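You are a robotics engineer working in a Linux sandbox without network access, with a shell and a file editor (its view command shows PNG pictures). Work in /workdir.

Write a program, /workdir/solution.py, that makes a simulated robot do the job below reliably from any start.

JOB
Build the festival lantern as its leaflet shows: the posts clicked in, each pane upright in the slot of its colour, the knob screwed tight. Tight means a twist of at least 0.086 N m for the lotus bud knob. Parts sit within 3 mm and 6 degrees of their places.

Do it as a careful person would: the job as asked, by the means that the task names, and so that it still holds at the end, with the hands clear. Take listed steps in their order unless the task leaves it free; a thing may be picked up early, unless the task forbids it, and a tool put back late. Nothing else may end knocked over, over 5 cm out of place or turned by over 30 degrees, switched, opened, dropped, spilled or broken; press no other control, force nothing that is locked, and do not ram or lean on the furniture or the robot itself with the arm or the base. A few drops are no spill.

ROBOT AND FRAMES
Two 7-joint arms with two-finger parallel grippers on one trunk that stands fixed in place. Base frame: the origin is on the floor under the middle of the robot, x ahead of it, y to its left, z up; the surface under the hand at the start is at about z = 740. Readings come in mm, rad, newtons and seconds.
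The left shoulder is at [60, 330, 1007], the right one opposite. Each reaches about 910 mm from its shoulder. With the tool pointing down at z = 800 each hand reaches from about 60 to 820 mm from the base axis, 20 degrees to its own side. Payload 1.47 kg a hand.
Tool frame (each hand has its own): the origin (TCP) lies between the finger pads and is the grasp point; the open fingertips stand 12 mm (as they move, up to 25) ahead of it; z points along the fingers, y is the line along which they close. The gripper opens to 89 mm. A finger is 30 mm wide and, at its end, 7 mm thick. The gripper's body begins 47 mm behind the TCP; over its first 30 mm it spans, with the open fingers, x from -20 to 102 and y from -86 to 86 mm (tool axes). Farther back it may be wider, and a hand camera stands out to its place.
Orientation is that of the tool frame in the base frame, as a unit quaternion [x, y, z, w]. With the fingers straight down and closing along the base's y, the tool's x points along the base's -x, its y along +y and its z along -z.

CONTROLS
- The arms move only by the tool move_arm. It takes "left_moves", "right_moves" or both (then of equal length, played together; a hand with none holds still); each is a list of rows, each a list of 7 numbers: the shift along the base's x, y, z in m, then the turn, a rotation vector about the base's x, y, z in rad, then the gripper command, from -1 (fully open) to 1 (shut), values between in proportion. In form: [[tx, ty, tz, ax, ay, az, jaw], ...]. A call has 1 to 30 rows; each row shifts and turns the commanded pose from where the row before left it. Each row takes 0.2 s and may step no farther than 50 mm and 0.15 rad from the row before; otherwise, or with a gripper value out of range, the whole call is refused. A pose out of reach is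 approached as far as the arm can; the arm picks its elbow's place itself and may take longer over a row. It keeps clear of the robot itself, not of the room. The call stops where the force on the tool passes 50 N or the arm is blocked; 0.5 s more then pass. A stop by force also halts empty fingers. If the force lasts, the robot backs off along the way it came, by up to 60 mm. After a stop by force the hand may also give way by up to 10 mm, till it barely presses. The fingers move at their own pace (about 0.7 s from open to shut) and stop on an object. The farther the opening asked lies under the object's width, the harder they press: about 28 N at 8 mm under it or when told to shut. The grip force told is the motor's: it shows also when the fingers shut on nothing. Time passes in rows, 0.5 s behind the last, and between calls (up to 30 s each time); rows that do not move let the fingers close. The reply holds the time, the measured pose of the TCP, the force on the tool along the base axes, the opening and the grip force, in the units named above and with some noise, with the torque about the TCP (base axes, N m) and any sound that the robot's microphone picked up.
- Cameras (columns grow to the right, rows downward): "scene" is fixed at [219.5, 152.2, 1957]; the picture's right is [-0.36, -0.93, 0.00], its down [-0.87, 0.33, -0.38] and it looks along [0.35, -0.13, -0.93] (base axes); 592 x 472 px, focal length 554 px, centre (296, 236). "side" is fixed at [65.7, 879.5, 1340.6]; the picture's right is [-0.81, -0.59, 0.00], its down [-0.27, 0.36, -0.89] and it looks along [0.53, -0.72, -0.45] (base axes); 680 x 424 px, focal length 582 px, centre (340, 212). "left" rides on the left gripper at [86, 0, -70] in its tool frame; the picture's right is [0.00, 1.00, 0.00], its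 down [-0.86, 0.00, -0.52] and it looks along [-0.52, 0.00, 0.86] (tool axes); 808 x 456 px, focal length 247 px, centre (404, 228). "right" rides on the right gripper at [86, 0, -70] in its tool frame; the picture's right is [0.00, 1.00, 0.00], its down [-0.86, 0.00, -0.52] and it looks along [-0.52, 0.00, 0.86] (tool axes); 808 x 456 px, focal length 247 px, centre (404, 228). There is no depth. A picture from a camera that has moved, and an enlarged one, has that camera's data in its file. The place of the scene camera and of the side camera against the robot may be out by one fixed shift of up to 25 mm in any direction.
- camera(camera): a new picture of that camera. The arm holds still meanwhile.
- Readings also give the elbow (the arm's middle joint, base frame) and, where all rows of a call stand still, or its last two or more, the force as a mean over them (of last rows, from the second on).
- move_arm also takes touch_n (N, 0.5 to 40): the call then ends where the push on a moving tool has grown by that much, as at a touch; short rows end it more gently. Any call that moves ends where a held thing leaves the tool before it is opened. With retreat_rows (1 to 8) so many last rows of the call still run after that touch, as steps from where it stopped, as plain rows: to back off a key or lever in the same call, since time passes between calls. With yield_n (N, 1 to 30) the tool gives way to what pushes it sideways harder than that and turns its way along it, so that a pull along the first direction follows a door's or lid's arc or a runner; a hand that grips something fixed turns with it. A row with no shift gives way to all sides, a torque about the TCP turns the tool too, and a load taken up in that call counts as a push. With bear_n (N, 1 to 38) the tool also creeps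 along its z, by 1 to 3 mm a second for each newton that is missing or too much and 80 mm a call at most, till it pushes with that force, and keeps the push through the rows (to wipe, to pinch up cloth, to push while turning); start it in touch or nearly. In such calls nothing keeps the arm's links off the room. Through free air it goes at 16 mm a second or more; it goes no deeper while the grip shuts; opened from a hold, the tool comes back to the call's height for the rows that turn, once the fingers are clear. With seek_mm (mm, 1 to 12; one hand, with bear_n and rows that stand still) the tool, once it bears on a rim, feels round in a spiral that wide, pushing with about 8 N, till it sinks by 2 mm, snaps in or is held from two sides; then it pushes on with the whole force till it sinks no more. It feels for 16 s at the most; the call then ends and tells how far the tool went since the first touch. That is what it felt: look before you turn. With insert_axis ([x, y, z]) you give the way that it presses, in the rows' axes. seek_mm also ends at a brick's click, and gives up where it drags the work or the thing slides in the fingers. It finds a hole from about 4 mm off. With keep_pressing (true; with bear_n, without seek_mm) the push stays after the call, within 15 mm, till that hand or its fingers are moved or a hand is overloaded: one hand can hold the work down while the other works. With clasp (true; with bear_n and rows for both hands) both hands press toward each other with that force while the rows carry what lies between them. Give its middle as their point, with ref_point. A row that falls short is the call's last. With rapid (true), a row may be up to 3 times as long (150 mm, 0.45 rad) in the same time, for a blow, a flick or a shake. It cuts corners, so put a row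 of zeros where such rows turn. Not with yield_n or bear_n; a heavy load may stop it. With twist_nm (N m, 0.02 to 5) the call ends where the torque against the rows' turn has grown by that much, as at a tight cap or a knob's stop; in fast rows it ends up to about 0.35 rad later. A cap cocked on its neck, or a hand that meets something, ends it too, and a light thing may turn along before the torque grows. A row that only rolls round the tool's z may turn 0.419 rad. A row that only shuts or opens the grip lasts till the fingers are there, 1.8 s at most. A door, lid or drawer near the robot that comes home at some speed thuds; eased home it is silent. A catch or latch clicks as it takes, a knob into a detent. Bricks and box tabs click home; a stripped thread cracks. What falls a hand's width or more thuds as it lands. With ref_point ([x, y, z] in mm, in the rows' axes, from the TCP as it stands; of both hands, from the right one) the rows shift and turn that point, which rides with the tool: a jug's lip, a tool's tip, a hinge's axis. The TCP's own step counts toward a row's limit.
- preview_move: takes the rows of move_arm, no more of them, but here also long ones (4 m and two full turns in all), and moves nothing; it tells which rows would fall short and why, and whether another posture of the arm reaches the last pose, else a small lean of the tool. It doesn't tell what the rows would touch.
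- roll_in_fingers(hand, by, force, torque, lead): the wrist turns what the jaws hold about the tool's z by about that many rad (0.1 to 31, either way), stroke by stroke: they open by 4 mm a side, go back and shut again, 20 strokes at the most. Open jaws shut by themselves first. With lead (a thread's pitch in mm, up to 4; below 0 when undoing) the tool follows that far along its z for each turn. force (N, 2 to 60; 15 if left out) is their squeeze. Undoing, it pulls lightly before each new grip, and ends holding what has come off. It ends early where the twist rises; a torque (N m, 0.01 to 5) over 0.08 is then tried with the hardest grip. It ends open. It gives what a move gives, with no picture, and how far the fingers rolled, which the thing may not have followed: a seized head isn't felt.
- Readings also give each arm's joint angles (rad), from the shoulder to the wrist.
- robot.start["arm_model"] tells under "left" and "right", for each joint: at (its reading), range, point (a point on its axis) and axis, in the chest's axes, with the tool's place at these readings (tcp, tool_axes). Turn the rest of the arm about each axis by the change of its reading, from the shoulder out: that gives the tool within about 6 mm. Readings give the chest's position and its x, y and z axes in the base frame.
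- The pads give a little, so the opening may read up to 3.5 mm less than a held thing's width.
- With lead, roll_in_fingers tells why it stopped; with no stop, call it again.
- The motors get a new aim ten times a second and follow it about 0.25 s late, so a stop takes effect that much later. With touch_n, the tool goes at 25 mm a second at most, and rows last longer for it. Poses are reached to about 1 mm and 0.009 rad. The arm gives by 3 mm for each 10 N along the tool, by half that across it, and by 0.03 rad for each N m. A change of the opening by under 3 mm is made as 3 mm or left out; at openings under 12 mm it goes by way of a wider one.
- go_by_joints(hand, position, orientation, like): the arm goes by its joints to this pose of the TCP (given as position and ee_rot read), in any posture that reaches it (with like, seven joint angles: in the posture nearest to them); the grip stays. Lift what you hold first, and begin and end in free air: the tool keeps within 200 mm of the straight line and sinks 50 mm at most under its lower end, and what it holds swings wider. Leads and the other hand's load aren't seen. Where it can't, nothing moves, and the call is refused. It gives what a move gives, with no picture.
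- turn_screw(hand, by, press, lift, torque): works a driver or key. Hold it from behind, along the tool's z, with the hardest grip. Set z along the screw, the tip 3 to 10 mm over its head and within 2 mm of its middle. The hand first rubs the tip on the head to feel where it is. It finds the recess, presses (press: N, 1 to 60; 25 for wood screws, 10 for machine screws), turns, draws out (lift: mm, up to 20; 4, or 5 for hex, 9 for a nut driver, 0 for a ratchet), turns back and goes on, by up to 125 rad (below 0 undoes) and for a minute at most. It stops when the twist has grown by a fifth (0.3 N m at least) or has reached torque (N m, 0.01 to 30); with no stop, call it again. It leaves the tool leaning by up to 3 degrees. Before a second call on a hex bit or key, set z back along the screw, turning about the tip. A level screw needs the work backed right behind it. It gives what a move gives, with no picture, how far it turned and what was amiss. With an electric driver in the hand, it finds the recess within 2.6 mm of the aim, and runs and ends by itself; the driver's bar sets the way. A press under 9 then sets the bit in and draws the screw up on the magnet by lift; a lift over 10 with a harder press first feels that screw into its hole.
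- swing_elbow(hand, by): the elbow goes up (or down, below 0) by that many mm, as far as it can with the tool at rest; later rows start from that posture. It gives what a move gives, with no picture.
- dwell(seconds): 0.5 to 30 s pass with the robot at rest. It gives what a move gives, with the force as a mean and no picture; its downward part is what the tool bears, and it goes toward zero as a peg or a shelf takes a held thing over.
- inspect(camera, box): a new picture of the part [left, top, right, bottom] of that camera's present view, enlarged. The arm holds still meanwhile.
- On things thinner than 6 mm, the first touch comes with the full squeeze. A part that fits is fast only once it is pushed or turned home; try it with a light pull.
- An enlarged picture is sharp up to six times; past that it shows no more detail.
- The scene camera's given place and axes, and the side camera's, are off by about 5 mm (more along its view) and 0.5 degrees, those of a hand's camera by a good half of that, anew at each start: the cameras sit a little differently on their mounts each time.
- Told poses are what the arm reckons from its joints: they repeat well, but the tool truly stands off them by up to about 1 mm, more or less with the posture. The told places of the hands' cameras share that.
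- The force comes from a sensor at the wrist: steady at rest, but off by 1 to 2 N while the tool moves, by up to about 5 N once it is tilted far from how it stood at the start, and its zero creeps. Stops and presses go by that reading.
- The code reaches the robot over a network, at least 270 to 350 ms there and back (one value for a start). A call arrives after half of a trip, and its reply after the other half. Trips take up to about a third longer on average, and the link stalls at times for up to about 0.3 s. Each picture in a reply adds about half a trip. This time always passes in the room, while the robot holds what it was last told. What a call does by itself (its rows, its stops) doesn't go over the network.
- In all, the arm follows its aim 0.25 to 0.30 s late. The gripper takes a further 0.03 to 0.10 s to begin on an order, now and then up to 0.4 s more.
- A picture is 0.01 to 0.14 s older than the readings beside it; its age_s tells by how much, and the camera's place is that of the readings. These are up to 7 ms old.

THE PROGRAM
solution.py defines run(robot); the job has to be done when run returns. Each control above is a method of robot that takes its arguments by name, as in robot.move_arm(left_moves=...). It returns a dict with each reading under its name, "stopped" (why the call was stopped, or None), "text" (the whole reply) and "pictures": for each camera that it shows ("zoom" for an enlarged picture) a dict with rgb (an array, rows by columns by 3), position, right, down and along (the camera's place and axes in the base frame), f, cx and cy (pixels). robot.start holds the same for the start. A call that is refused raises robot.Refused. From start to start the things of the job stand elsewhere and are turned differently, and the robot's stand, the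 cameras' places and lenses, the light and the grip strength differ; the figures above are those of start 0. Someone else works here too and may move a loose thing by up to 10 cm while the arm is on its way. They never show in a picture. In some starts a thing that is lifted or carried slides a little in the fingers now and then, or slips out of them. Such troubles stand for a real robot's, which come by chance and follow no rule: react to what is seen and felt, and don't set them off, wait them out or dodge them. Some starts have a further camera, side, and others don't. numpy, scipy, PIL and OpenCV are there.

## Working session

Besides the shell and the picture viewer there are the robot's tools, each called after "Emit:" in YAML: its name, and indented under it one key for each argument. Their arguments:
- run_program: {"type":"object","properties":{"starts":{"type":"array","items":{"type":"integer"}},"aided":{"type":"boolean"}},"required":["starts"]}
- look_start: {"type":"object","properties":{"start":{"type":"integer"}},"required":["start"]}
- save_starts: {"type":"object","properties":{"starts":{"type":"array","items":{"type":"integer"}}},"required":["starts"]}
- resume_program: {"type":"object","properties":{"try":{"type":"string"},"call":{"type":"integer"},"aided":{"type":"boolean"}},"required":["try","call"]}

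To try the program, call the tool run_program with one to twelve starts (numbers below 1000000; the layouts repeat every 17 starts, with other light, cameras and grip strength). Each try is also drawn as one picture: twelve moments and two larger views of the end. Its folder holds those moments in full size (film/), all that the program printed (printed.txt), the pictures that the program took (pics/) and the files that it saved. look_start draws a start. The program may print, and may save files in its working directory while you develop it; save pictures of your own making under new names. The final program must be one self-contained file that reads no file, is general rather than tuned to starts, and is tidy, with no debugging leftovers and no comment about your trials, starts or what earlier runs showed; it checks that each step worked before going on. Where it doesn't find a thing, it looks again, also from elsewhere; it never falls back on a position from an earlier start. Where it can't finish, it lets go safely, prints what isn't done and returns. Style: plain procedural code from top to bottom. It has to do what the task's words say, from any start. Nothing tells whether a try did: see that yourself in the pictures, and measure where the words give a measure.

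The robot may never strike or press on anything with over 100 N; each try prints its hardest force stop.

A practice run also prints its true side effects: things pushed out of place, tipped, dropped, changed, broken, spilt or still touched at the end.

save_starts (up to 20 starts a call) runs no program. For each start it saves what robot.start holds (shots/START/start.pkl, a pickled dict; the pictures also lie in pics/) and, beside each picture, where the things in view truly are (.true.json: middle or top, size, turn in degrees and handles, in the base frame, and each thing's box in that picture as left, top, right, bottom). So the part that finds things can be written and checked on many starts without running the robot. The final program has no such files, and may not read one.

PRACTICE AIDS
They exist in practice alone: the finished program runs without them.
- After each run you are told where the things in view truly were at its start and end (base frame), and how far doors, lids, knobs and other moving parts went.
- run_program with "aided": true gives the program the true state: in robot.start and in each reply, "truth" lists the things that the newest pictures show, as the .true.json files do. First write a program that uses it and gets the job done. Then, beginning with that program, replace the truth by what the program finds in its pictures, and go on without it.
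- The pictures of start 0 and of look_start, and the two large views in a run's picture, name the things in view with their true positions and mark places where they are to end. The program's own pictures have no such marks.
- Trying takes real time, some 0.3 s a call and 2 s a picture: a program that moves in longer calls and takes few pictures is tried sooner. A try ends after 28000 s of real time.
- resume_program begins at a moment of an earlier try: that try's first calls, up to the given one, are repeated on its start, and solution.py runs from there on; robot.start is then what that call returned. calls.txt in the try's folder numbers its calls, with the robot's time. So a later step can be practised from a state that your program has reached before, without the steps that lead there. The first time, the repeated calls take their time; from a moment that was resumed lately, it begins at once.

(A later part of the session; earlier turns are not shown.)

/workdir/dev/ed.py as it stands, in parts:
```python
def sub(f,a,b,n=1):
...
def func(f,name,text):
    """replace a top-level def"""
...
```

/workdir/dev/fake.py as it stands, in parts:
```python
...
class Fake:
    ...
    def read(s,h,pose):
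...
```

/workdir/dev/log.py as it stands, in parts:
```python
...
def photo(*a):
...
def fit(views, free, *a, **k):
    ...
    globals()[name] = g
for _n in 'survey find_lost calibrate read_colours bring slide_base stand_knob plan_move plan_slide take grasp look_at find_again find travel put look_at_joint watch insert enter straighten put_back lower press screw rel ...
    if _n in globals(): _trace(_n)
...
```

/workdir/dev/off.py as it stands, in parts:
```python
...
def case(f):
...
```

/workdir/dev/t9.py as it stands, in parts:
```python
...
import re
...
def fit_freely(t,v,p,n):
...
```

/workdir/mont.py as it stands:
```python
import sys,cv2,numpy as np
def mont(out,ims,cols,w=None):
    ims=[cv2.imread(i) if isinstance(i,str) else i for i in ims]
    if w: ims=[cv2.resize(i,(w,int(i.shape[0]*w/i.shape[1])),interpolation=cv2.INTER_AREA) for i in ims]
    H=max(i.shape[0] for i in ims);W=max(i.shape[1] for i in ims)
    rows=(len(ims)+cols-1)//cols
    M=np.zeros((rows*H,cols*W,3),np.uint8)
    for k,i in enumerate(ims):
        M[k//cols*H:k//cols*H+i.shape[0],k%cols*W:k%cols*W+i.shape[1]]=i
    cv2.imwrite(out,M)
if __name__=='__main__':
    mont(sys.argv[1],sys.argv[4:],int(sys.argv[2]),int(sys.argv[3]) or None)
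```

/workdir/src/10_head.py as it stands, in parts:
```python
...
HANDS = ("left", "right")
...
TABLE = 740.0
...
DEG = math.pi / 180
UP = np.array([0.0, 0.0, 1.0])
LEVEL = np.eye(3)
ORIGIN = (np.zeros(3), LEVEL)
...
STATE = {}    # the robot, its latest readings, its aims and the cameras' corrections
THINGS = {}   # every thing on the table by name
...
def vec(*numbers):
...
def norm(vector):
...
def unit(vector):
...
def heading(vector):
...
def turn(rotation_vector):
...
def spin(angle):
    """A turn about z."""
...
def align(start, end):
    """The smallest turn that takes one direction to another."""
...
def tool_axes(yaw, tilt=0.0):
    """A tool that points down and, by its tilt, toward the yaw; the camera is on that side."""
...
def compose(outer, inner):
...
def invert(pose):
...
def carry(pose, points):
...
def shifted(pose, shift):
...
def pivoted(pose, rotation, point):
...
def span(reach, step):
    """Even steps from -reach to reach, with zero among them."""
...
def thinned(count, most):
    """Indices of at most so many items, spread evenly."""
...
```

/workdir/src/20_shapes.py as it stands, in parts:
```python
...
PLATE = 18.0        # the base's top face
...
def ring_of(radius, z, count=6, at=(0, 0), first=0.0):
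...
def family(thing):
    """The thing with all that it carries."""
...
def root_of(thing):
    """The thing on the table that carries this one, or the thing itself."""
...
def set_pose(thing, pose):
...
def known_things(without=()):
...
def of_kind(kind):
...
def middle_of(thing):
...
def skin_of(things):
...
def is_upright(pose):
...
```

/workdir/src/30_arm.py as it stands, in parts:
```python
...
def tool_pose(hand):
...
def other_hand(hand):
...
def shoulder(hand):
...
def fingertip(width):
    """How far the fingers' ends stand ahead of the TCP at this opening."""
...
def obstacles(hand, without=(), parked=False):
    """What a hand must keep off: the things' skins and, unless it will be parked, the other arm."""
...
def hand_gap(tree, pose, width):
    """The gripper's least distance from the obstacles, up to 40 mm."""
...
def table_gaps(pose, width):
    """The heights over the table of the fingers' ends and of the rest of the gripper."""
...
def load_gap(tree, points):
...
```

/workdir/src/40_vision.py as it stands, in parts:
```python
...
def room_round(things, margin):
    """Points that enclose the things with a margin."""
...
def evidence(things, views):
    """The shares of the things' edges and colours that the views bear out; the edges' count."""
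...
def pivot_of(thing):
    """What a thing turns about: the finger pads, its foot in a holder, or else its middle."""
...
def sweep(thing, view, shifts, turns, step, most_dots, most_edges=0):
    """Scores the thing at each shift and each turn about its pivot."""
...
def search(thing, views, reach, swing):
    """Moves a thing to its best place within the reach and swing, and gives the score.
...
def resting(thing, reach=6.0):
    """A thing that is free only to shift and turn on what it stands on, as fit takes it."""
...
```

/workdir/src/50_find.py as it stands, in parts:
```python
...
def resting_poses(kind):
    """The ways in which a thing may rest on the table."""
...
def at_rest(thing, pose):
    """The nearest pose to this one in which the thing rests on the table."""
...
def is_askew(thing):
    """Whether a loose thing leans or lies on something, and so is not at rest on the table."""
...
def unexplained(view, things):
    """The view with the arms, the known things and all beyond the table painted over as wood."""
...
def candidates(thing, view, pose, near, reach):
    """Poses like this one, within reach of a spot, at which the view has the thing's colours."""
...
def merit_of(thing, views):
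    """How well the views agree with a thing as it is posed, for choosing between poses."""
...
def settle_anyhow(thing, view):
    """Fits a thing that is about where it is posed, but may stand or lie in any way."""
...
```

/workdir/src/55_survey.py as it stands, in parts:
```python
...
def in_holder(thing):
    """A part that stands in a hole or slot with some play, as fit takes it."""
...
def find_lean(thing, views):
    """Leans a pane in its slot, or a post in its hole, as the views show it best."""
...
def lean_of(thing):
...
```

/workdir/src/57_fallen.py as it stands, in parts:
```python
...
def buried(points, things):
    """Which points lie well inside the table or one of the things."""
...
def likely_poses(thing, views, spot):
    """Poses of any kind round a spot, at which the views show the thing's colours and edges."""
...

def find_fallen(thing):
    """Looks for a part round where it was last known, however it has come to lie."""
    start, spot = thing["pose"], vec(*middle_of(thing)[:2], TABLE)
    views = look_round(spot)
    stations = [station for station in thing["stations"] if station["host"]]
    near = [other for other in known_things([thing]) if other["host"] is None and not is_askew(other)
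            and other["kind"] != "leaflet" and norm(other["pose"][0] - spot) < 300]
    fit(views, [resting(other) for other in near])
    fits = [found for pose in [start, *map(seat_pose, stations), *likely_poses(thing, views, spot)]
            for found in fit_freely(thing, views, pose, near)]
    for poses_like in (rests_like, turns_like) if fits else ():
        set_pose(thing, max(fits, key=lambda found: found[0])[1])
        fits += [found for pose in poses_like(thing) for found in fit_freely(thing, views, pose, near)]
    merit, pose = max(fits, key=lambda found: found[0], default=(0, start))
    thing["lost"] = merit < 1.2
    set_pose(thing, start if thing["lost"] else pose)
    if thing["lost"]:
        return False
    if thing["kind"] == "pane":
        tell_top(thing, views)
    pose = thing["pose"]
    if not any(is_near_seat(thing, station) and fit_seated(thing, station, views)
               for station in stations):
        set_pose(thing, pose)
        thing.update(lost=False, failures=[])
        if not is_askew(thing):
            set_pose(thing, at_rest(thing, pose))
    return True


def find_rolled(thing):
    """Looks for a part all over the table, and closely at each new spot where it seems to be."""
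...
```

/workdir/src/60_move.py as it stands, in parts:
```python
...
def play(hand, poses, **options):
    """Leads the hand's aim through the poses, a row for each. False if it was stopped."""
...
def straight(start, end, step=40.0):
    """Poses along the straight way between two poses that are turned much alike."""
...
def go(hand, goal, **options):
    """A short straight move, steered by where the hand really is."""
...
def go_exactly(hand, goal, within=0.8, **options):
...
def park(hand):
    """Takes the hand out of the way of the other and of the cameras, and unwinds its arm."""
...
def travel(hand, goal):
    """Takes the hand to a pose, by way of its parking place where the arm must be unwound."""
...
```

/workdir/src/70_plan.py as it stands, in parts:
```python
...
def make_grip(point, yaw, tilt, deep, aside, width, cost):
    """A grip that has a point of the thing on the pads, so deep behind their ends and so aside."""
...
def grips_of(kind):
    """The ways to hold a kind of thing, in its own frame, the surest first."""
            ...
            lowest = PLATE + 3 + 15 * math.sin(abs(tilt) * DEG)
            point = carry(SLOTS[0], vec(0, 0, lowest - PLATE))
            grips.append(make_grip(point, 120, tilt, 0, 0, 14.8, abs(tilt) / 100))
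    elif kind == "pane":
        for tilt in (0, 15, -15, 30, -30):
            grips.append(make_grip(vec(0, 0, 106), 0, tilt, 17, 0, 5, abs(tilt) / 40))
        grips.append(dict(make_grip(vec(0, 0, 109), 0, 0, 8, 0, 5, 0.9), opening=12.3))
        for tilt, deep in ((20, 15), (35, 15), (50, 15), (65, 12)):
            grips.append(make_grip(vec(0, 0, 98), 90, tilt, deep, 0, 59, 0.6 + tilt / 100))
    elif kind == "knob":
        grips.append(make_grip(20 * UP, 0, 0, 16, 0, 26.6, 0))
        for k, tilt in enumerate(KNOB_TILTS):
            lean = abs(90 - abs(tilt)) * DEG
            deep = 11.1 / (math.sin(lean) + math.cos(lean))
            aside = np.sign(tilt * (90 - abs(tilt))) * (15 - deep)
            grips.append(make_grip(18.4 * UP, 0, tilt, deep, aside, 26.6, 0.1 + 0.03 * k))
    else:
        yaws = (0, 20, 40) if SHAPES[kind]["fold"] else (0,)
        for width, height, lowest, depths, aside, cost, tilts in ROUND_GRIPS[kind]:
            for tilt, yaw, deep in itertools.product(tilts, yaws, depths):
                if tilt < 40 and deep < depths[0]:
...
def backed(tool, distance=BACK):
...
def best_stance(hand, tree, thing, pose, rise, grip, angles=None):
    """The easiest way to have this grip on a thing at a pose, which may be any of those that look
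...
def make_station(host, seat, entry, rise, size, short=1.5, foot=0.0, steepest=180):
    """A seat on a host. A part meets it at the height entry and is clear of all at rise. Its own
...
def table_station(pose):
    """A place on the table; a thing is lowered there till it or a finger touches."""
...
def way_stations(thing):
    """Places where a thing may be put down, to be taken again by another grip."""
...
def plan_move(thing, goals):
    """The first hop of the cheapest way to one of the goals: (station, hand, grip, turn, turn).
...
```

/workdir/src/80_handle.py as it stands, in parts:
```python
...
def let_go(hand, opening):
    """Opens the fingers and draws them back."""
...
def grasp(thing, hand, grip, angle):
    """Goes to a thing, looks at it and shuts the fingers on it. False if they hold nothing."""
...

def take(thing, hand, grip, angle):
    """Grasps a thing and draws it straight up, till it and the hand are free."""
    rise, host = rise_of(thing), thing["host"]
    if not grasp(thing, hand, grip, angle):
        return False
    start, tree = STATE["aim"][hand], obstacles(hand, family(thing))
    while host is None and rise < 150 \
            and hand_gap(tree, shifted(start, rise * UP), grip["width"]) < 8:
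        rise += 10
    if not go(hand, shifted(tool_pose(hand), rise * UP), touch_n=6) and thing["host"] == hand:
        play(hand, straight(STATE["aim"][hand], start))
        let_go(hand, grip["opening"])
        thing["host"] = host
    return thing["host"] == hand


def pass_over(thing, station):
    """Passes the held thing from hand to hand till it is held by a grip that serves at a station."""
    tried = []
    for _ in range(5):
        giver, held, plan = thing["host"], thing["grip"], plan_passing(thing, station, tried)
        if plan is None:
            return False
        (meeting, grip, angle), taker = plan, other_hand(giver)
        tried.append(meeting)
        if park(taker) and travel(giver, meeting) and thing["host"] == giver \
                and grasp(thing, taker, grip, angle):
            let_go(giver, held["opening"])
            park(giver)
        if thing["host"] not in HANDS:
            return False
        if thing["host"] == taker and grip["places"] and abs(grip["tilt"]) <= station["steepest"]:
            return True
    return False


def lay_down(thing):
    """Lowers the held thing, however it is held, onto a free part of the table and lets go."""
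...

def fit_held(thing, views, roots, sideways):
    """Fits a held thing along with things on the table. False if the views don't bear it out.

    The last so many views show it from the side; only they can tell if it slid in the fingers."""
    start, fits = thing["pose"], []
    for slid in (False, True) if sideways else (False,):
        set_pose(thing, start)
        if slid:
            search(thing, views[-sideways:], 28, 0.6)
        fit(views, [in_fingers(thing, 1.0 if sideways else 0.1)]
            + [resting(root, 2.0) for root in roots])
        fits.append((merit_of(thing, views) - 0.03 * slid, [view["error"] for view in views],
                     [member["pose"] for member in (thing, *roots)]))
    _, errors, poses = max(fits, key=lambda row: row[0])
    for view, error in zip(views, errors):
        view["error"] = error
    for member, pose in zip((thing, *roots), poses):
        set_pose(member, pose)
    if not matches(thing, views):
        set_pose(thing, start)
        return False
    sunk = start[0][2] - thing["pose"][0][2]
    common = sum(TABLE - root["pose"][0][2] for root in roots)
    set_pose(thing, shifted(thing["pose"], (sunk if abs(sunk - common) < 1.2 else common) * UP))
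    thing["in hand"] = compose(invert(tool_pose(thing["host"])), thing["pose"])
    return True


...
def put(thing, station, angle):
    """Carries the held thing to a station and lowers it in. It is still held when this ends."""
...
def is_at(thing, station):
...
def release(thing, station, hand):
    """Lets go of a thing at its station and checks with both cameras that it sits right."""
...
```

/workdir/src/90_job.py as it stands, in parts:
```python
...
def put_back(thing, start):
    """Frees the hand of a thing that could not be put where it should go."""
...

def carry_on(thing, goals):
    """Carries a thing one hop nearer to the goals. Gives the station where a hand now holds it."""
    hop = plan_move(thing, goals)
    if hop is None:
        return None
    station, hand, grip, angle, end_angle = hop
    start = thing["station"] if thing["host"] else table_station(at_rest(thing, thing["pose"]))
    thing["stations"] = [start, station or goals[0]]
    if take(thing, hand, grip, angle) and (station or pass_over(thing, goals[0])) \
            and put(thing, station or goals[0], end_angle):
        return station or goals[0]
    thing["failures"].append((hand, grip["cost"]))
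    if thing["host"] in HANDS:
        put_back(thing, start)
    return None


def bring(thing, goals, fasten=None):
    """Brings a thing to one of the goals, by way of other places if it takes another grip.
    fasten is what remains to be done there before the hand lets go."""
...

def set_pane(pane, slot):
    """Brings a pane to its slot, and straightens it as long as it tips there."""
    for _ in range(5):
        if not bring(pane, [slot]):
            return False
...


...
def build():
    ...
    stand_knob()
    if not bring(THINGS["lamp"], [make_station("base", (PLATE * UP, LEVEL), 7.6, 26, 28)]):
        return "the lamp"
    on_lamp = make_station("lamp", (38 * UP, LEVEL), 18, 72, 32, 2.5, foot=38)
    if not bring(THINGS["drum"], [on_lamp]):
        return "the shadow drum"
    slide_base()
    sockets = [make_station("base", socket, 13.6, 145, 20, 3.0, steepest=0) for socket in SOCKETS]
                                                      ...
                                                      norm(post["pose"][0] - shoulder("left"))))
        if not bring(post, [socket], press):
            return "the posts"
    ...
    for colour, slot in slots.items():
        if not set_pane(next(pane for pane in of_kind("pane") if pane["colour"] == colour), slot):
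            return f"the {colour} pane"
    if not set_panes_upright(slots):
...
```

View /workdir/v/a.png

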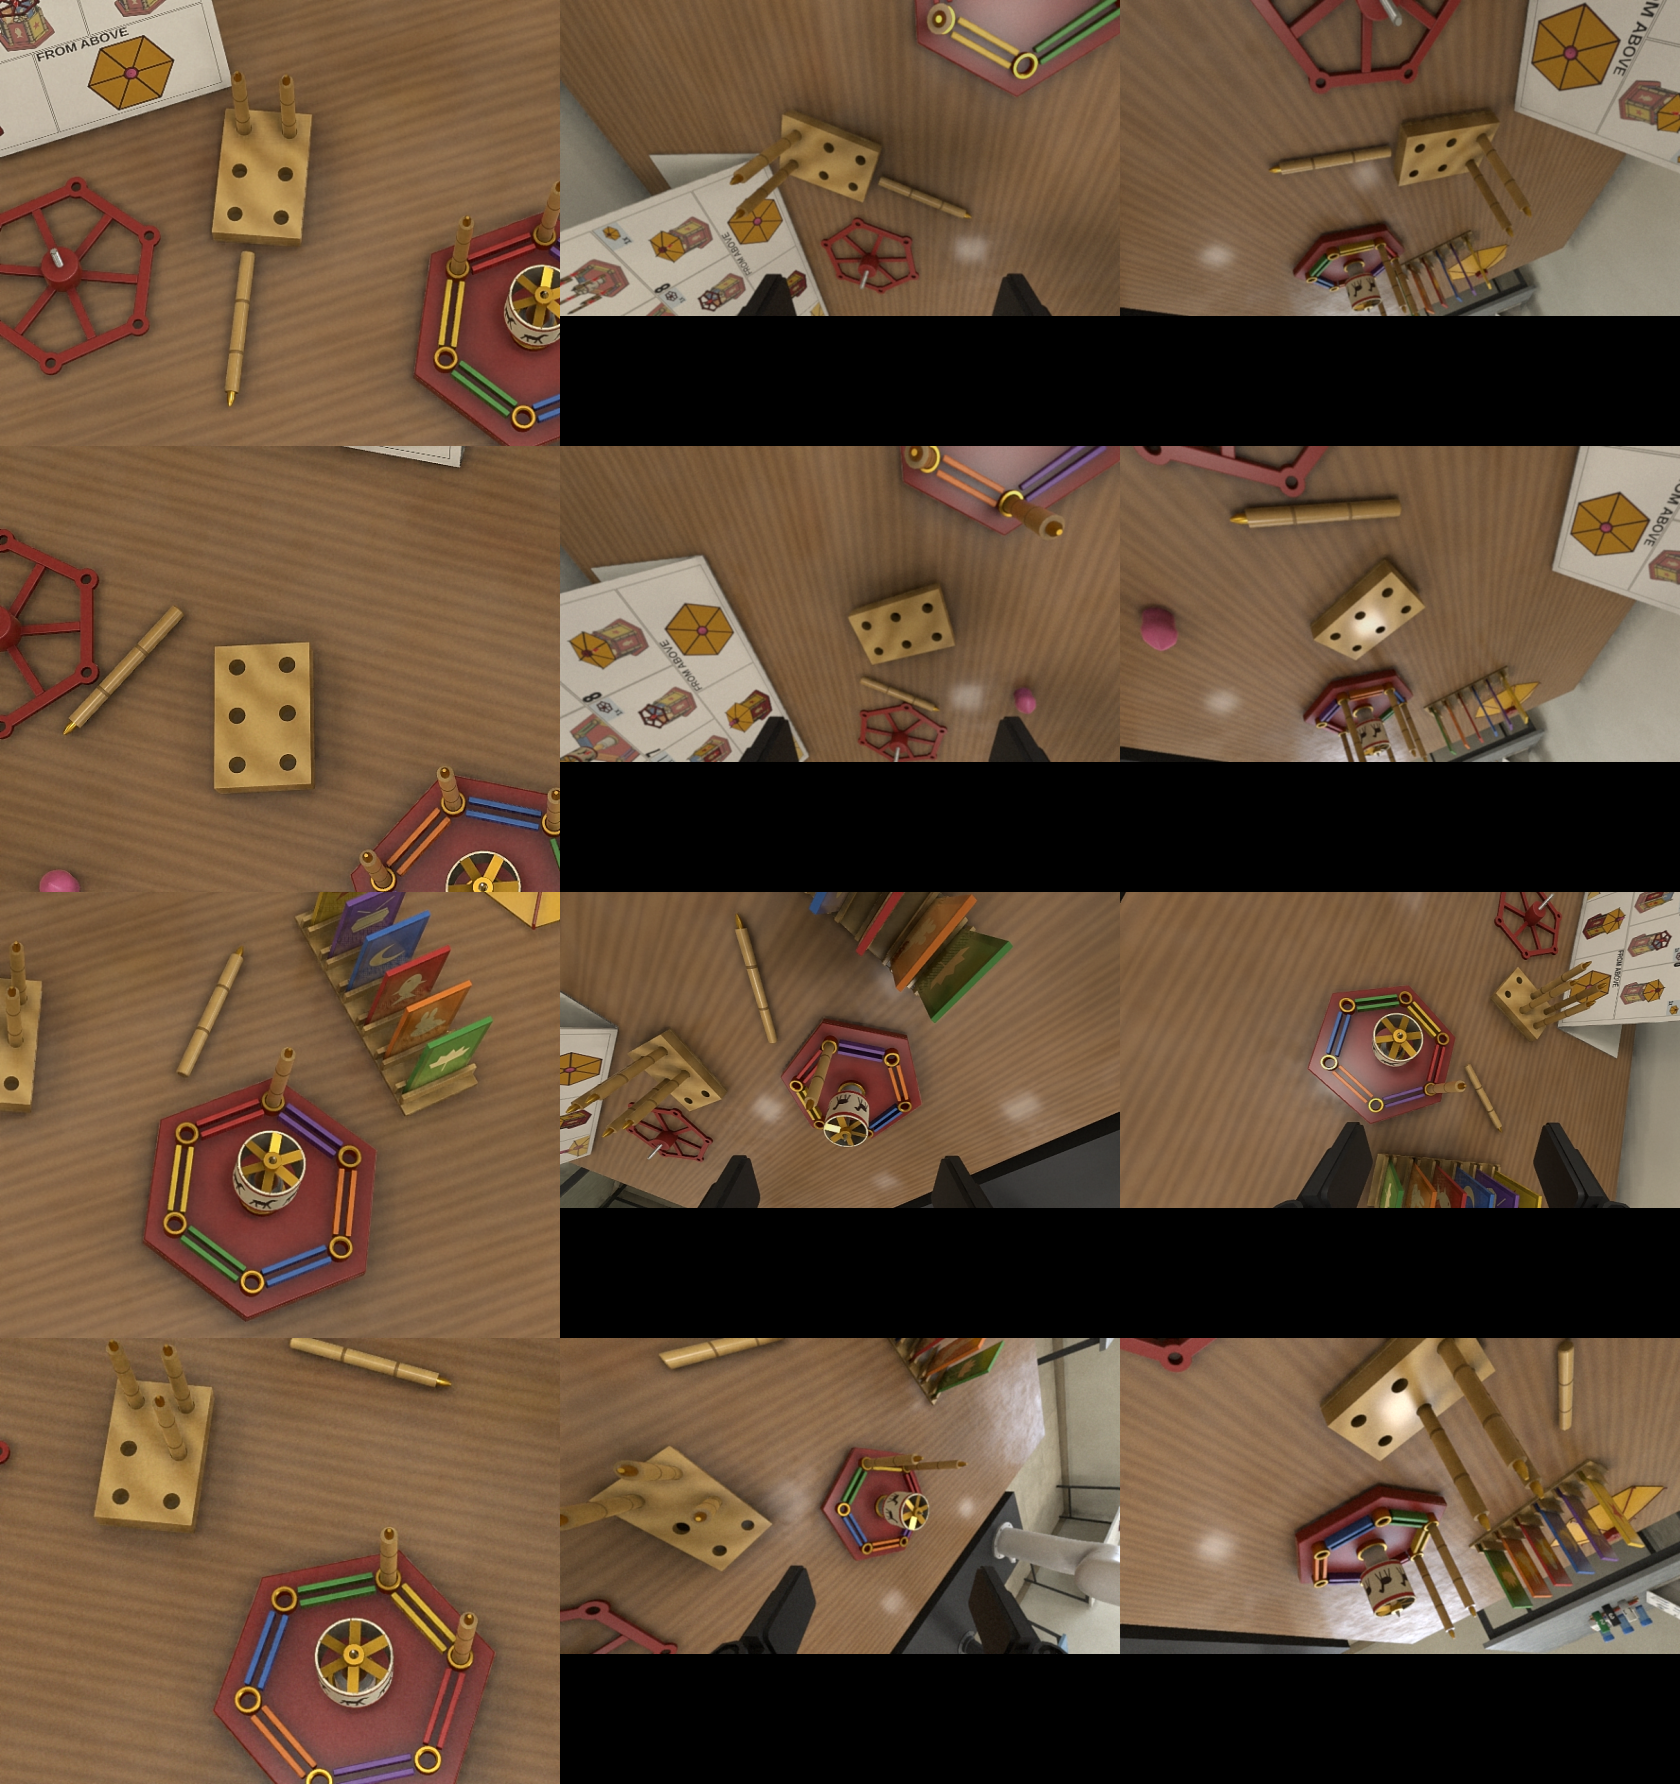

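```bash
cd /workdir && cat > /tmp/e.py <<'E'
exec(open('/workdir/dev/ed.py').read())
func('50','find','''def likely_rests(thing, view, near, reach):
    """The three likeliest poses at rest on the table within reach of a spot, as (score, pose)."""
    start, scored = thing["pose"], []
    blank = unexplained(view, family(thing))
    for rest in resting_poses(thing["kind"]):
        rest = rest[0], spin(heading(start[1][:, 0]) * is_upright(rest)) @ rest[1]
        for pose in candidates(thing, blank, rest, near, reach):
            set_pose(thing, pose)
            scored.append((search(thing, [view], thing["shape"]["radius"] / 3, 0.2),
                           thing["pose"]))
    set_pose(thing, start)
    return sorted(scored, key=lambda pair: -pair[0])[:3]


def find(thing, view, near=ORIGIN[0], reach=2000.0):
    """Looks for a thing on all the table that the view shows, then closely at likely spots."""
    start = thing["pose"]
    for score, pose in likely_rests(thing, view, near, reach):
        set_pose(thing, pose)
        close = photo(view["camera"], room_round(family(thing), 20)) if score > 0.3 else None
        if close and settle_anyhow(thing, close):
            return True
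    set_pose(thing, start)
    return False
''')
sub('57','''    fits = [found for pose in [start, *map(seat_pose, stations), *likely_poses(thing, views, spot)]
            for found in fit_freely(thing, views, pose, near)]
''','''    poses = [pose for view in views[::3] for _, pose in likely_rests(thing, view, spot, 230)[:2]]
    poses += [start, *map(seat_pose, stations), *likely_poses(thing, views, spot)]
    fits = [found for pose in poses for found in fit_freely(thing, views, pose, near)]
''')
E
python3 /tmp/e.py; for c in 027_start8_587 027_start4_712; do python3 dev/t9.py $c 0/1; done & for c in 027_start8_348 027_start9_767; do python3 dev/t9.py $c 0/1; done; wait; sed -n '/^def tool_axes/,/^$/p' src/*.py; sed -n '/^def settle_on/,/^def likely_rests/p' src/50_find.py
```

```text
027_start8_348 post 2 True [694. -36. 746.] tilt 90 None  | off 1.2 tilt 90 | 1.71 1.49 70s
027_start8_587 post 4 True [611. 223. 746.] tilt 90 None  | off 0.6 tilt 90 | 1.65 1.45 78s
027_start9_767 post 4 True [753. -19. 746.] tilt 90 None  | off 0.6 tilt 90 | 1.88 1.64 63s
027_start4_712 post 5 True [630. 317. 746.] tilt 90 None  | off 0.0 tilt  | 1.53 1.29 62s
def tool_axes(yaw, tilt=0.0):
    """A tool that points down and, by its tilt, toward the yaw; the camera is on that side."""
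    c, s = math.cos(tilt), math.sin(tilt)
    return spin(yaw) @ np.array([[c, 0, s], [0, -1, 0], [s, 0, -c]])

def settle_on(thing, view, poses, reach, swing):
    """Fits a resting thing from each of these poses, the likeliest first. Keeps the best fit if
    the view bears it out."""
    members, start, scored = family(thing), thing["pose"], []
    for pose in poses:
        set_pose(thing, at_rest(thing, pose))
        search(thing, [view], reach, swing)
        fit([view], [resting(thing)])
        scored.append((merit_of(thing, [view]) - 0.03 * bool(scored), thing["pose"], view["error"]))
    _, pose, view["error"] = max(scored, key=lambda row: row[0])
    set_pose(thing, pose)
    if not (borne_out(members, [view]) or borne_out(firm_family(thing), [view])):
        set_pose(thing, start)
        return False
    for member in members:
        member["lost"] = False
    return True


def settle_anyhow(thing, view):
    """Fits a thing that is about where it is posed, but may stand or lie in any way."""
    rests, start = resting_poses(thing["kind"]), thing["pose"]
    if len(rests) == 1 and is_upright(rests[0]):
        return settle_on(thing, view, [start], 10, 0.1)
    eye, poses = eye_of(view)[0], [start]
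    ray = middle_of(thing) - eye
    for position, axes in rests:
        height = carry((position, axes), thing["shape"]["middle"])[2]
        for yaw in np.arange(1 if is_upright((position, axes)) else 4) * math.pi / 2:
            place_middle(thing, (position, spin(yaw) @ axes),
                         eye + ray * (height - eye[2]) / min(ray[2], -1))
            poses.append(thing["pose"])
    set_pose(thing, start)
    return settle_on(thing, view, poses, 12, 0.85)


def likely_rests(thing, view, near, reach):
```

```bash
cd /workdir && cat > /tmp/e.py <<'E'
exec(open('/workdir/dev/ed.py').read())
sub('70','''            grips.append(make_grip(vec(0, 0, 98), 90, tilt, deep, 0, 59, 0.6 + tilt / 100))
''','''            grips.append(make_grip(vec(0, 0, 98), 90, tilt, deep, 0, 59, 0.6 + tilt / 100))
        for tilt in (1, -1, 15, -15, 30, -30, 45, -45):
            grips.append(make_grip(vec(0, np.sign(tilt) * 1.5, 96), 90, tilt, 0,
                                   np.sign(tilt) * 15, 59, 3 + abs(tilt) / 50))
''')
func('70','rise_of','''def pushers(thing, way):
    """Places for the shut fingers beside a thing, from which they can push it that way."""
    own, middle = cKDTree(skin_of([thing])), middle_of(thing)
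    levels = {1.5, max(middle[2] - TABLE - 4.5, 1.5)}
    for tilt, aside, level, quarter in itertools.product((0, 0.35, 0.7), (0, -15, 15), levels,
                                                         range(4)):
        axes = tool_axes(heading(way) + quarter * math.pi / 2, tilt)
        tool = middle + aside * np.cross(UP, way) - fingertip(0) * axes[:, 2], axes
        tool = shifted(tool, (level - table_gaps(tool, 0)[0]) * UP)
        touching = [back for back in range(0, 130, 5)
                    if hand_gap(own, shifted(tool, -back * way), 0) < 1]
        if touching:
            yield shifted(tool, -(touching[-1] + 13) * way)


def plan_shove(thing):
    """How a fallen thing that no grip suits is pushed to where there is room round it:
    (hand, the tool's first pose, its shift), or None."""
    others, skin, ranked = known_things([thing]), skin_of([thing]), []
    skin, flat = skin[thinned(len(skin), 400)], cKDTree(skin_of(others)[:, :2])
    for way, length in itertools.product(ring_of(1, 0, 16), (60, 110)):
        path = skin + UP + np.linspace(0.1, 1, 12)[:, None, None] * length * way
        room, (x, y, _) = flat.query(path[-1, :, :2])[0].clip(max=40), path[-1].mean(0)
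        far = min(norm(vec(x, y) - shoulder(hand)[:2]) for hand in HANDS)
        astray = max(far - 600, 0) + 3 * max(330 - x, 0) + 3 * max(abs(y) - 530, 0)
        if buried(path.reshape(-1, 3), others).mean() < 0.003:
            ranked.append((0.4 * astray + 0.05 * length - room.min() - room.mean(), way, length))
    trees = obstacles("left", parked=True), obstacles("left", [thing], parked=True)
    for _, way, length in sorted(ranked, key=lambda row: row[0]):
        for tool, hand in itertools.product(pushers(thing, way), HANDS):
            grip = {"pose": ORIGIN, "width": 0, "opening": 0}
            if all(best_stance(hand, trees[k > 0], thing, shifted(tool, k * (length + 13) / 6 * way),
                               0, grip, [0.0])[0] < 3 for k in range(7)):
                return hand, tool, (length + 13) * way
    return None


def ways_out(thing):
    """Level shifts, the shortest first, after which a loose thing can be drawn straight up."""
    others, skin = known_things([thing]), skin_of([thing])
    skin, shares = skin[thinned(len(skin), 400)] + 2 * UP, np.linspace(0.05, 1, 20)[:, None, None]
    for shift in [0 * UP, *np.vstack([ring_of(length, 0, 16) for length in (20, 40, 60, 80)])]:
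        path = np.r_[skin + shares * shift, skin + shift + shares * 120 * UP]
        if buried(path.reshape(-1, 3), others).mean() < 0.002:
            yield shift


def rise_of(thing):
    """How far a thing must be drawn straight up to be free."""
    if thing["host"]:
        return thing["station"]["rise"]
    tree, skin = cKDTree(skin_of(known_things([thing]))), skin_of([thing])
    return next((rise for rise in range(12, 200, 10) if load_gap(tree, skin + rise * UP) > 8), 200)
''')
func('80','take','''def take(thing, hand, grip, angle):
    """Grasps a thing and draws it out from under anything and up, till it and the hand are free."""
    host, rise = thing["host"], rise_of(thing)
    if not grasp(thing, hand, grip, angle):
        return False
    start, tree, poses = STATE["aim"][hand], obstacles(hand, family(thing)), []
    if host is None:
        shift = next((shift for shift in ways_out(thing) if not shift.any() or all(
            hand_gap(tree, shifted(start, share * shift + 2 * UP), grip["width"]) > 2
            for share in (0.25, 0.5, 0.75, 1))), 0 * UP)
        load = skin_of([thing]) + shift
        rise = next((rise for rise in range(12, 200, 10) if load_gap(tree, load + rise * UP) > 8
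                     and hand_gap(tree, shifted(start, shift + rise * UP), grip["width"]) > 8), 200)
        poses = straight(start, shifted(start, shift + 2 * UP), 5) if shift.any() else []
    if not (play(hand, poses, touch_n=6) and go(hand, shifted(tool_pose(hand), rise * UP), touch_n=6)
            ) and thing["host"] == hand:
        play(hand, straight(STATE["aim"][hand], start))
        let_go(hand, grip["opening"])
        thing.update(host=host, lost=host is None)
    return thing["host"] == hand


def shove(thing):
    """Pushes a fallen thing along with the shut fingers, to where it is easier to take."""
    plan = plan_shove(thing)
    if plan is None:
        return
    hand, tool, shift = plan
    STATE["opening"][hand] = 0
    if not (park(other_hand(hand)) and travel(hand, backed(tool))):
        return
    if go_exactly(hand, backed(tool, 15)) and go(hand, tool, touch_n=4):
        play(hand, straight(STATE["aim"][hand], shifted(STATE["aim"][hand], shift), 5), touch_n=4)
        set_pose(thing, shifted(thing["pose"], (tool_pose(hand)[0] - tool[0]) * (0.8, 0.8, 0)))
    go(hand, backed(tool_pose(hand)))
    thing["lost"] = True
''')
sub('80','''        if slid:
            search(thing, views[-sideways:], 28, 0.6)
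''','''        if slid:
            find_twist(thing, views)
            search(thing, views[-sideways:], 28, 0.6)
''')
sub('80','''def fit_held(thing, views, roots, sideways):''','''def find_twist(thing, views):
    """Turns a six-sided thing that is held by its hub as the views show it best."""
    if thing["shape"]["fold"] == 6:
        turns = np.outer(span(30 * DEG, DEG), thing["pose"][1][:, 2])
        scores = sum(sweep(thing, view, np.zeros((1, 3)), turns, 2.0, 150, 250) for view in views)
        set_pose(thing, pivoted(thing["pose"], turn(turns[scores.argmax()]), pivot_of(thing)))


def fit_held(thing, views, roots, sideways):''')
func('90','put_back','''def put_back(thing, stations):
    """Frees the hand of a thing that could not be put where it should go."""
    hand = thing["host"]
    for station in stations + way_stations(thing)[:3]:
        if thing["host"] == hand and thing["grip"]["places"] and put(thing, station, 0.0):
            release(thing, station, hand)
    if thing["host"] == hand:
        lay_down(thing)
''')
func('90','carry_on','''def carry_on(thing, goals):
    """Carries a thing one hop nearer to the goals. Gives the station where a hand now holds it."""
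    hop = plan_move(thing, goals)
    if hop is None:
        if thing["host"] is None:
            shove(thing)
        return None
    station, hand, grip, angle, end_angle = hop
    start = thing["station"] if thing["host"] else table_station(at_rest(thing, thing["pose"]))
    back = [] if thing["host"] or is_askew(thing) else [start]
    thing["stations"] = [start, station or goals[0]]
    if take(thing, hand, grip, angle) and (station or pass_over(thing, goals[0])) \\
            and put(thing, station or goals[0], end_angle):
        return station or goals[0]
    thing["failures"].append((hand, grip["cost"]))
    if thing["host"] in HANDS:
        put_back(thing, back)
    return None
''')
E
python3 /tmp/e.py; sed -i "s/for _n in 'survey find_lost/for _n in 'shove plan_shove survey find_lost/" dev/log.py
cat > dev/t16.py <<'E'
# plans for the found poses of saved cases
exec(open('/workdir/dev/off.py').read())
import re
for name in sys.argv[1:]:
    t,vs,found=case(f'data/fallen/{name}.pkl')
    m=re.search(r'\[([-\d. ]+)\] z \[([-\d. ]+)\]',found); c=vec(*map(float,m.group(1).split())); z=unit(vec(*map(float,m.group(2).split())))
    best=(0,)
    for k in range(1 if not t['shape']['fold'] else 6):
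        ax=align(UP,z)@spin(k*30*DEG); best=max([best]+fit_freely(t,vs,(c-ax@t['shape']['middle'],ax),[]),key=lambda r:r[0])
    set_pose(t,best[1]); t.update(lost=False,host=None,failures=[])
    if not is_askew(t): set_pose(t,at_rest(t,t['pose']))
    goal=t['stations'][1] or t['stations'][0]
    if t['kind']=='pane': goal=make_station("base", STATE["slots"][t['colour']], 13.0, 148, 40)
    t0=time.time(); hop=plan_move(t,[goal]); t1=time.time()
    print(name,t['name'],middle_of(t).round(),round(best[0],2),hop and (hop[0] and hop[0]['host'],hop[1],hop[2]['tilt'],hop[2]['width'],hop[2]['cost']),f'{t1-t0:.0f}s','out',next(ways_out(t),None))
    s=plan_shove(t); print('   shove',s and (s[0],s[1][0].round(),s[1][1][:,2],s[2].round()),f'{time.time()-t1:.0f}s')
E
for f in data/fallen/027_start{1_1877,2_603,5_1365,6_2004,8_1381,9_856,6_286,1_1696}.pkl; do python3 -c "
import pickle;print('$f',pickle.load(open('$f','rb'))[4][:90])"; done
```

```text
data/fallen/027_start1_1877.pkl  FOUND True pane 6 [ 484.5 -265.5  768.5] z [-58.  -81.5  -0.4] None askew True TRUTH ['lo
data/fallen/027_start2_603.pkl  FOUND True post 3 [750.6  39.1 746. ] z [-20.9 -97.8   0. ] None askew False TRUTH ['lant
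data/fallen/027_start5_1365.pkl  FOUND True pane 1 [ 681.  -238.4  817.8] z [-32.4   0.   94.6] None askew True TRUTH ['st
data/fallen/027_start6_2004.pkl  FOUND True frame [616.7 313.  790.4] z [-6.4 20.3 97.7] None askew True TRUTH ['top frame
data/fallen/027_start8_1381.pkl  FOUND True pane 5 [656.6 -21.  751.9] z [-48.1  87.3   8.4] None askew True TRUTH ['drum 
data/fallen/027_start9_856.pkl   FOUND True post 4 [753.1 -19.  746.1] z [-15.9 -98.7   0. ] None askew False TRUTH ['lan
data/fallen/027_start6_286.pkl  FOUND True post 6 [505.   85.1 775.8] z [-44.1 -89.7  -3.5] None askew True TRUTH ['lante
data/fallen/027_start1_1696.pkl  FOUND True pane 5 [ 646.7 -300.7  812.8] z [32.1 -0.2 94.7] None askew True TRUTH ['hare 
```

```bash
cd /workdir && export OMP_NUM_THREADS=1 OPENBLAS_NUM_THREADS=1; python3 dev/t16.py 027_start1_1696 027_start2_603 027_start5_1365 027_start6_286 > /tmp/a.txt 2>&1 & python3 dev/t16.py 027_start8_1381 027_start9_856 027_start6_1192 027_start6_1050 > /tmp/b.txt 2>&1; wait; cat /tmp/a.txt /tmp/b.txt
```

```text
027_start1_1696 pane 5 [ 647. -302.  811.] 1.99 None 1s out [-28.28  28.28   0.  ]
   shove ('right', array([ 661., -375.,  831.]), array([ 0.,  0., -1.]), array([-47., 114.,   0.])) 2s
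027_start2_603 post 3 [751.  39. 746.] 1.68 None 1s out [0. 0. 0.]
   shove ('left', array([775.,  39., 769.]), array([ 0.34, -0.  , -0.94]), array([-73.,   0.,   0.])) 0s
027_start5_1365 pane 1 [ 681. -238.  817.] 1.97 None 1s out None
   shove None 3s
027_start6_286 post 6 [505.  85. 776.] 1.56 (None, 'right', -90, 12, np.float64(0.6311)) 6s out [ 0. 20.  0.]
   shove ('left', array([528.,  84., 799.]), array([ 0.46, -0.46, -0.76]), array([-87.,  87.,   0.])) 2s
027_start8_1381 pane 5 [657. -21. 751.] 1.94 None 0s out [0. 0. 0.]
   shove ('right', array([ 639., -103.,  766.]), array([ 0.,  0., -1.]), array([28., 67.,  0.])) 7s
027_start9_856 post 4 [753. -18. 746.] 1.93 None 1s out [0. 0. 0.]
   shove ('right', array([780.,  -7., 769.]), array([ 0.32,  0.13, -0.94]), array([-114.,  -47.,    0.])) 0s
027_start6_1192 pane 2 [616. -15. 753.] 2.28 None 0s out [0. 0. 0.]
   shove ('left', array([664.,  61., 772.]), array([ 0.,  0., -1.]), array([-28., -67.,   0.])) 14s
Traceback (most recent call last):
  File "/workdir/dev/t16.py", line 10, in <module>
    set_pose(t,best[1]); t.update(lost=False,host=None,failures=[])
               ~~~~^^^
IndexError: tuple index out of range
```

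```bash
cd /workdir && cat > /tmp/d.py <<'E'
src=open('/workdir/dev/t16.py').read().split("    t0=time.time()")[0]
exec(src+'''
    sk=skin_of([t]); print(t['pose'][0],'buried',buried(sk,known_things([t])).mean(),[(o['name'],round(buried(sk+k*UP,[o]).mean(),3)) for o in known_things([t]) for k in (0,10,40) if buried(sk+k*UP,[o]).any()])
    tree=obstacles('right',[t],parked=True)
    for p in of_kind('pane'):
        if p is not t and norm(middle_of(p)-middle_of(t))<60: print(p['name'],p['host'],carry(invert(t['pose']),carry(p['pose'],vec(0,0,118))),lean_of(p)/DEG)
    for g in grips_of('pane')[-8:]:
        for a in (0,math.pi):
            tool=compose((t['pose'][0],t['pose'][1]@spin(a)),g['pose'])
            print(g['tilt'],round(a),[round(x,1) for x in (hand_gap(tree,tool,g['opening']),hand_gap(tree,tool,g['width']),hand_gap(tree,backed(tool,30),g['opening']),hand_gap(tree,shifted(tool,rise_of(t)*UP),59))],round(best_stance('right',tree,t,t['pose'],rise_of(t),g,[a])[0],2),end=' | ')
        print()
''')
E
python3 /tmp/d.py 027_start1_1696 027_start5_1365
```

```text
[ 628.36 -301.47  754.87] buried 0.021690767519466074 [('pane 4', np.float64(0.022)), ('pane 4', np.float64(0.011))]
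pane 3 rack [  2.79 -31.25 125.76] 0.3825089900754448
pane 4 rack [  3.06   1.31 114.74] 0.023640383760109445
pane 6 rack [ 2.85 67.62 92.31] 0.023640383760109445
1 0 [4.4, 0.0, 7.1, 26.5] inf | 1 3 [4.4, 0.0, 16.0, 33.4] inf | 
-1 0 [4.4, 0.0, 16.0, 33.4] inf | -1 3 [4.4, 0.0, 7.1, 26.5] inf | 
15 0 [4.5, 0.0, 4.7, 22.5] inf | 15 3 [5.0, 0.0, 16.9, 33.4] inf | 
-15 0 [5.0, 0.0, 16.9, 33.4] inf | -15 3 [4.5, 0.0, 4.7, 22.5] inf | 
30 0 [0.0, 0.0, 4.7, 17.1] inf | 30 3 [5.8, 1.0, 18.0, 33.1] inf | 
-30 0 [5.8, 1.0, 18.0, 33.1] inf | -30 3 [0.0, 0.0, 4.7, 17.1] inf | 
45 0 [0.0, 0.0, 0.0, 9.8] inf | 45 3 [6.1, 1.0, 20.3, 30.7] inf | 
-45 0 [6.1, 1.0, 20.3, 30.7] inf | -45 3 [0.0, 0.0, 0.0, 0.9] inf | 
[ 699.87 -238.1   760.99] buried 0.04004449388209121 [('pane 4', np.float64(0.04)), ('pane 4', np.float64(0.039))]
pane 4 rack [ -0.16  -7.03 106.46] 0.4743323334940986
1 0 [7.3, 0.0, 24.1, 40.0] inf | 1 3 [7.6, 0.3, 24.7, 40.0] inf | 
-1 0 [7.6, 0.3, 24.7, 40.0] inf | -1 3 [7.3, 0.0, 24.1, 40.0] inf | 
15 0 [7.3, 0.0, 22.9, 40.0] inf | 15 3 [8.0, 0.4, 26.4, 40.0] inf | 
-15 0 [8.0, 0.4, 26.4, 40.0] inf | -15 3 [7.3, 0.0, 22.9, 40.0] inf | 
30 0 [7.3, 0.0, 22.3, 40.0] inf | 30 3 [8.0, 0.5, 28.5, 34.2] inf | 
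-30 0 [8.0, 0.5, 28.5, 34.2] inf | -30 3 [7.3, 0.0, 22.3, 40.0] inf | 
45 0 [7.3, 0.0, 21.6, 40.0] inf | 45 3 [8.1, 0.6, 31.0, 27.0] inf | 
-45 0 [8.1, 0.6, 31.0, 27.0] inf | -45 3 [7.3, 0.0, 21.6, 40.0] inf | 
```

```bash
cd /workdir && cat > /tmp/e.py <<'E'
exec(open('/workdir/dev/ed.py').read())
sub('57','''def find_fallen(thing):''','''def review(things, views):
    """Checks how seated parts lean after a knock. Those that the views don't bear out are lost."""
    for thing in things:
        if thing["host"]:
            find_lean(thing, views)
            fit(views, [resting(root_of(thing), 0.1), in_holder(thing)])
            edges, _, count = evidence([thing], views)
            for member in family(thing) if count > 200 and edges < 0.42 else ():
                member.update(host=None, lost=True)


def find_fallen(thing):''')
sub('57','''        if not is_askew(thing):
            set_pose(thing, at_rest(thing, pose))
    return True
''','''        if not is_askew(thing):
            set_pose(thing, at_rest(thing, pose))
    review([other for other in known_things([thing]) if other["host"] in ("rack", "block")
            and norm((middle_of(other) - middle_of(thing))[:2]) < 150], views)
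    return True
''')
E
python3 /tmp/e.py; cat > dev/t17.py <<'E'
exec(open('/workdir/dev/off.py').read())
import re
fs=sorted(glob.glob('data/fallen/027*.pkl')); k,n=map(int,sys.argv[1].split('/'))
for f in fs[k::n]:
    t,vs,found=case(f)
    if 'FOUND True' not in found or 'block a' in found: continue
    m=re.search(r'\[([-\d. ]+)\] z \[([-\d. ]+)\]',found); c=vec(*map(float,m.group(1).split())); z=unit(vec(*map(float,m.group(2).split())))
    spot=vec(*middle_of(t)[:2],TABLE)
    oth=[o for o in known_things([t]) if o['host'] and o['kind']!='gone' and norm((middle_of(o)-c)[:2])<150]
    if not oth: continue
    near=[o for o in known_things([t]) if o["host"] is None and not is_askew(o) and o["kind"]!="leaflet" and norm(o["pose"][0]-spot)<300]
    fit(vs,[resting(o) for o in near]); best=(0,None)
    for j in range(1 if not t['shape']['fold'] else 6):
        ax=align(UP,z)@spin(j*30*DEG); set_pose(t,(c-ax@t['shape']['middle'],ax)); best=max(best,(merit_of(t,vs),t['pose']),key=lambda r:r[0])
    r=fit_freely(t,vs,best[1],[]); set_pose(t,r[0][1] if r else best[1]); t.update(lost=False,host=None); hosts=[o['host'] for o in oth]
    review(oth,vs); ev=[evidence([o],vs) for o in oth]
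    print(os.path.basename(f)[4:-4],t['name'],len(oth),*[f"| {o['name']}@{h} {e[0]:.2f}/{e[2]} {lean_of(o)/DEG:.0f}d" for o,h,e in zip(oth,hosts,ev) if e[0]<0.6 or lean_of(o)>3*DEG],flush=True)
E
export OMP_NUM_THREADS=1 OPENBLAS_NUM_THREADS=1; timeout 570 python3 dev/t17.py 0/2 > /tmp/a.txt 2>&1 & timeout 570 python3 dev/t17.py 1/2 > /tmp/b.txt 2>&1; wait; cat /tmp/a.txt /tmp/b.txt | grep "|" | cut -c1-170; cat /tmp/a.txt /tmp/b.txt | wc -l; tail -qn1 /tmp/a.txt /tmp/b.txt
```

```text
start1_1696 pane 5 5 | pane 4@rack 0.83/1580 6d
start1_529 post 2 5 | post 1@block 0.86/1920 6d
start2_1124 pane 4 8 | pane 3@base 0.82/1766 7d | pane 5@base 0.87/1818 7d
start4_1325 pane 1 2 | pane 4@rack 0.75/2285 6d
start4_1535 pane 4 1 | pane 2@rack 0.84/1870 6d
start8_1381 pane 5 6 | pane 3@base 0.84/1367 7d
start9_1578 pane 3 3 | pane 6@base 0.72/1514 7d
start2_1240 pane 2 6 | pane 3@base 0.86/1836 7d | pane 5@base 0.86/1789 7d
start4_1416 pane 1 2 | pane 4@rack 0.69/2209 5d
start5_1089 pane 3 4 | pane 4@rack 0.76/1953 5d
start5_1365 pane 1 2 | pane 4@rack 0.78/1615 6d
start6_1192 pane 2 9 | drum@lamp 0.37/2572 0d | lamp@base 0.43/1749 0d
36
start9_507 drum 4
start9_314 lamp 5
```

```bash
cd /workdir && cat > /tmp/e.py <<'E'
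exec(open('/workdir/dev/ed.py').read())
sub('57','edges < 0.42','edges < 0.5')
sub('57','''    review([other for other in known_things([thing]) if other["host"] in ("rack", "block")
            and norm((middle_of(other) - middle_of(thing))[:2]) < 150], views)
''','''    review([other for other in known_things([thing])
            if norm((middle_of(other) - middle_of(thing))[:2]) < 150], views)
''')
sub('90','''    if not bring(THINGS["lamp"], [make_station("base", (PLATE * UP, LEVEL), 7.6, 26, 28)]):
        return "the lamp"
    on_lamp = make_station("lamp", (38 * UP, LEVEL), 18, 72, 32, 2.5, foot=38)
    if not bring(THINGS["drum"], [on_lamp]):
        return "the shadow drum"
''','''    light = {"lamp": make_station("base", (PLATE * UP, LEVEL), 7.6, 26, 28),
             "drum": make_station("lamp", (38 * UP, LEVEL), 18, 72, 32, 2.5, foot=38)}
    if not mount(light):
        return "the lamp and its shadow drum"
''')
sub('90','''        if not bring(post, [socket], press):''','''        if not (bring(post, [socket], press) and mount(light)):''')
sub('90','''        if not set_pane(next(pane for pane in of_kind("pane") if pane["colour"] == colour), slot):
''','''        pane = next(pane for pane in of_kind("pane") if pane["colour"] == colour)
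        if not (set_pane(pane, slot) and mount(light)):
''')
sub('90','''def set_pane(pane, slot):''','''def mount(stations):
    """Brings the named parts to their stations, unless they are there."""
    return all(is_at(THINGS[name], station) or bring(THINGS[name], [station])
               for name, station in stations.items())


def set_pane(pane, slot):''')
sub('/workdir/dev/t16.py',"    goal=t['stations'][1]","    review([o for o in known_things([t]) if o['kind']!='gone' and norm((middle_of(o)-middle_of(t))[:2])<150],vs)\n    goal=t['stations'][1]")
E
python3 /tmp/e.py;  python3 /tmp/d.py 027_start1_1696 027_start5_1365
```

```text
[ 628.36 -301.47  754.87] buried 0.0 []
pane 3 rack [  2.37 -32.14 125.48] 0.04322155521990446
pane 4 rack [  2.09  -9.23 117.03] 5.680075619487424
pane 6 rack [ 2.61 67.18 91.86] 0.18704384451108258
1 0 [5.4, 0.0, 7.9, 0.0] inf | 1 3 [8.4, 6.0, 16.7, 12.8] 2.04 | 
-1 0 [8.4, 6.0, 16.7, 12.8] inf | -1 3 [5.4, 0.0, 7.9, 0.0] inf | 
15 0 [5.1, 0.0, 5.1, 0.0] inf | 15 3 [11.9, 9.9, 20.3, 12.8] 0.11 | 
-15 0 [11.9, 9.9, 20.3, 12.8] inf | -15 3 [5.1, 0.0, 5.1, 0.0] inf | 
30 0 [0.3, 0.0, 5.1, 0.0] inf | 30 3 [12.7, 9.9, 25.2, 12.8] 0.02 | 
-30 0 [12.7, 9.9, 25.2, 12.8] inf | -30 3 [0.3, 0.0, 5.1, 0.0] inf | 
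45 0 [0.0, 0.0, 0.0, 0.0] inf | 45 3 [13.4, 9.9, 20.4, 12.8] 0.04 | 
-45 0 [13.4, 9.9, 20.4, 12.8] inf | -45 3 [0.0, 0.0, 0.0, 0.0] inf | 
[ 699.87 -238.1   760.99] buried 0.0 []
pane 4 rack [ -0.95   4.19 109.35] 5.595324376474008
1 0 [6.6, 0.7, 22.0, 21.5] inf | 1 3 [6.5, 0.0, 21.4, 16.3] inf | 
-1 0 [6.5, 0.0, 21.4, 16.3] inf | -1 3 [6.6, 0.7, 22.0, 21.5] inf | 
15 0 [7.4, 3.4, 23.9, 21.5] inf | 15 3 [6.5, 0.0, 20.2, 11.5] inf | 
-15 0 [6.5, 0.0, 20.2, 11.5] inf | -15 3 [7.4, 3.4, 23.9, 21.5] 0.58 | 
30 0 [7.9, 3.8, 25.6, 21.5] inf | 30 3 [6.5, 0.0, 19.9, 5.6] inf | 
-30 0 [6.5, 0.0, 19.9, 5.6] inf | -30 3 [7.9, 3.8, 25.6, 21.5] 2.25 | 
45 0 [8.5, 3.8, 28.0, 20.9] inf | 45 3 [6.5, 0.0, 20.9, 0.0] inf | 
-45 0 [6.5, 0.0, 20.9, 0.0] inf | -45 3 [8.5, 3.8, 28.0, 20.9] inf | 
```

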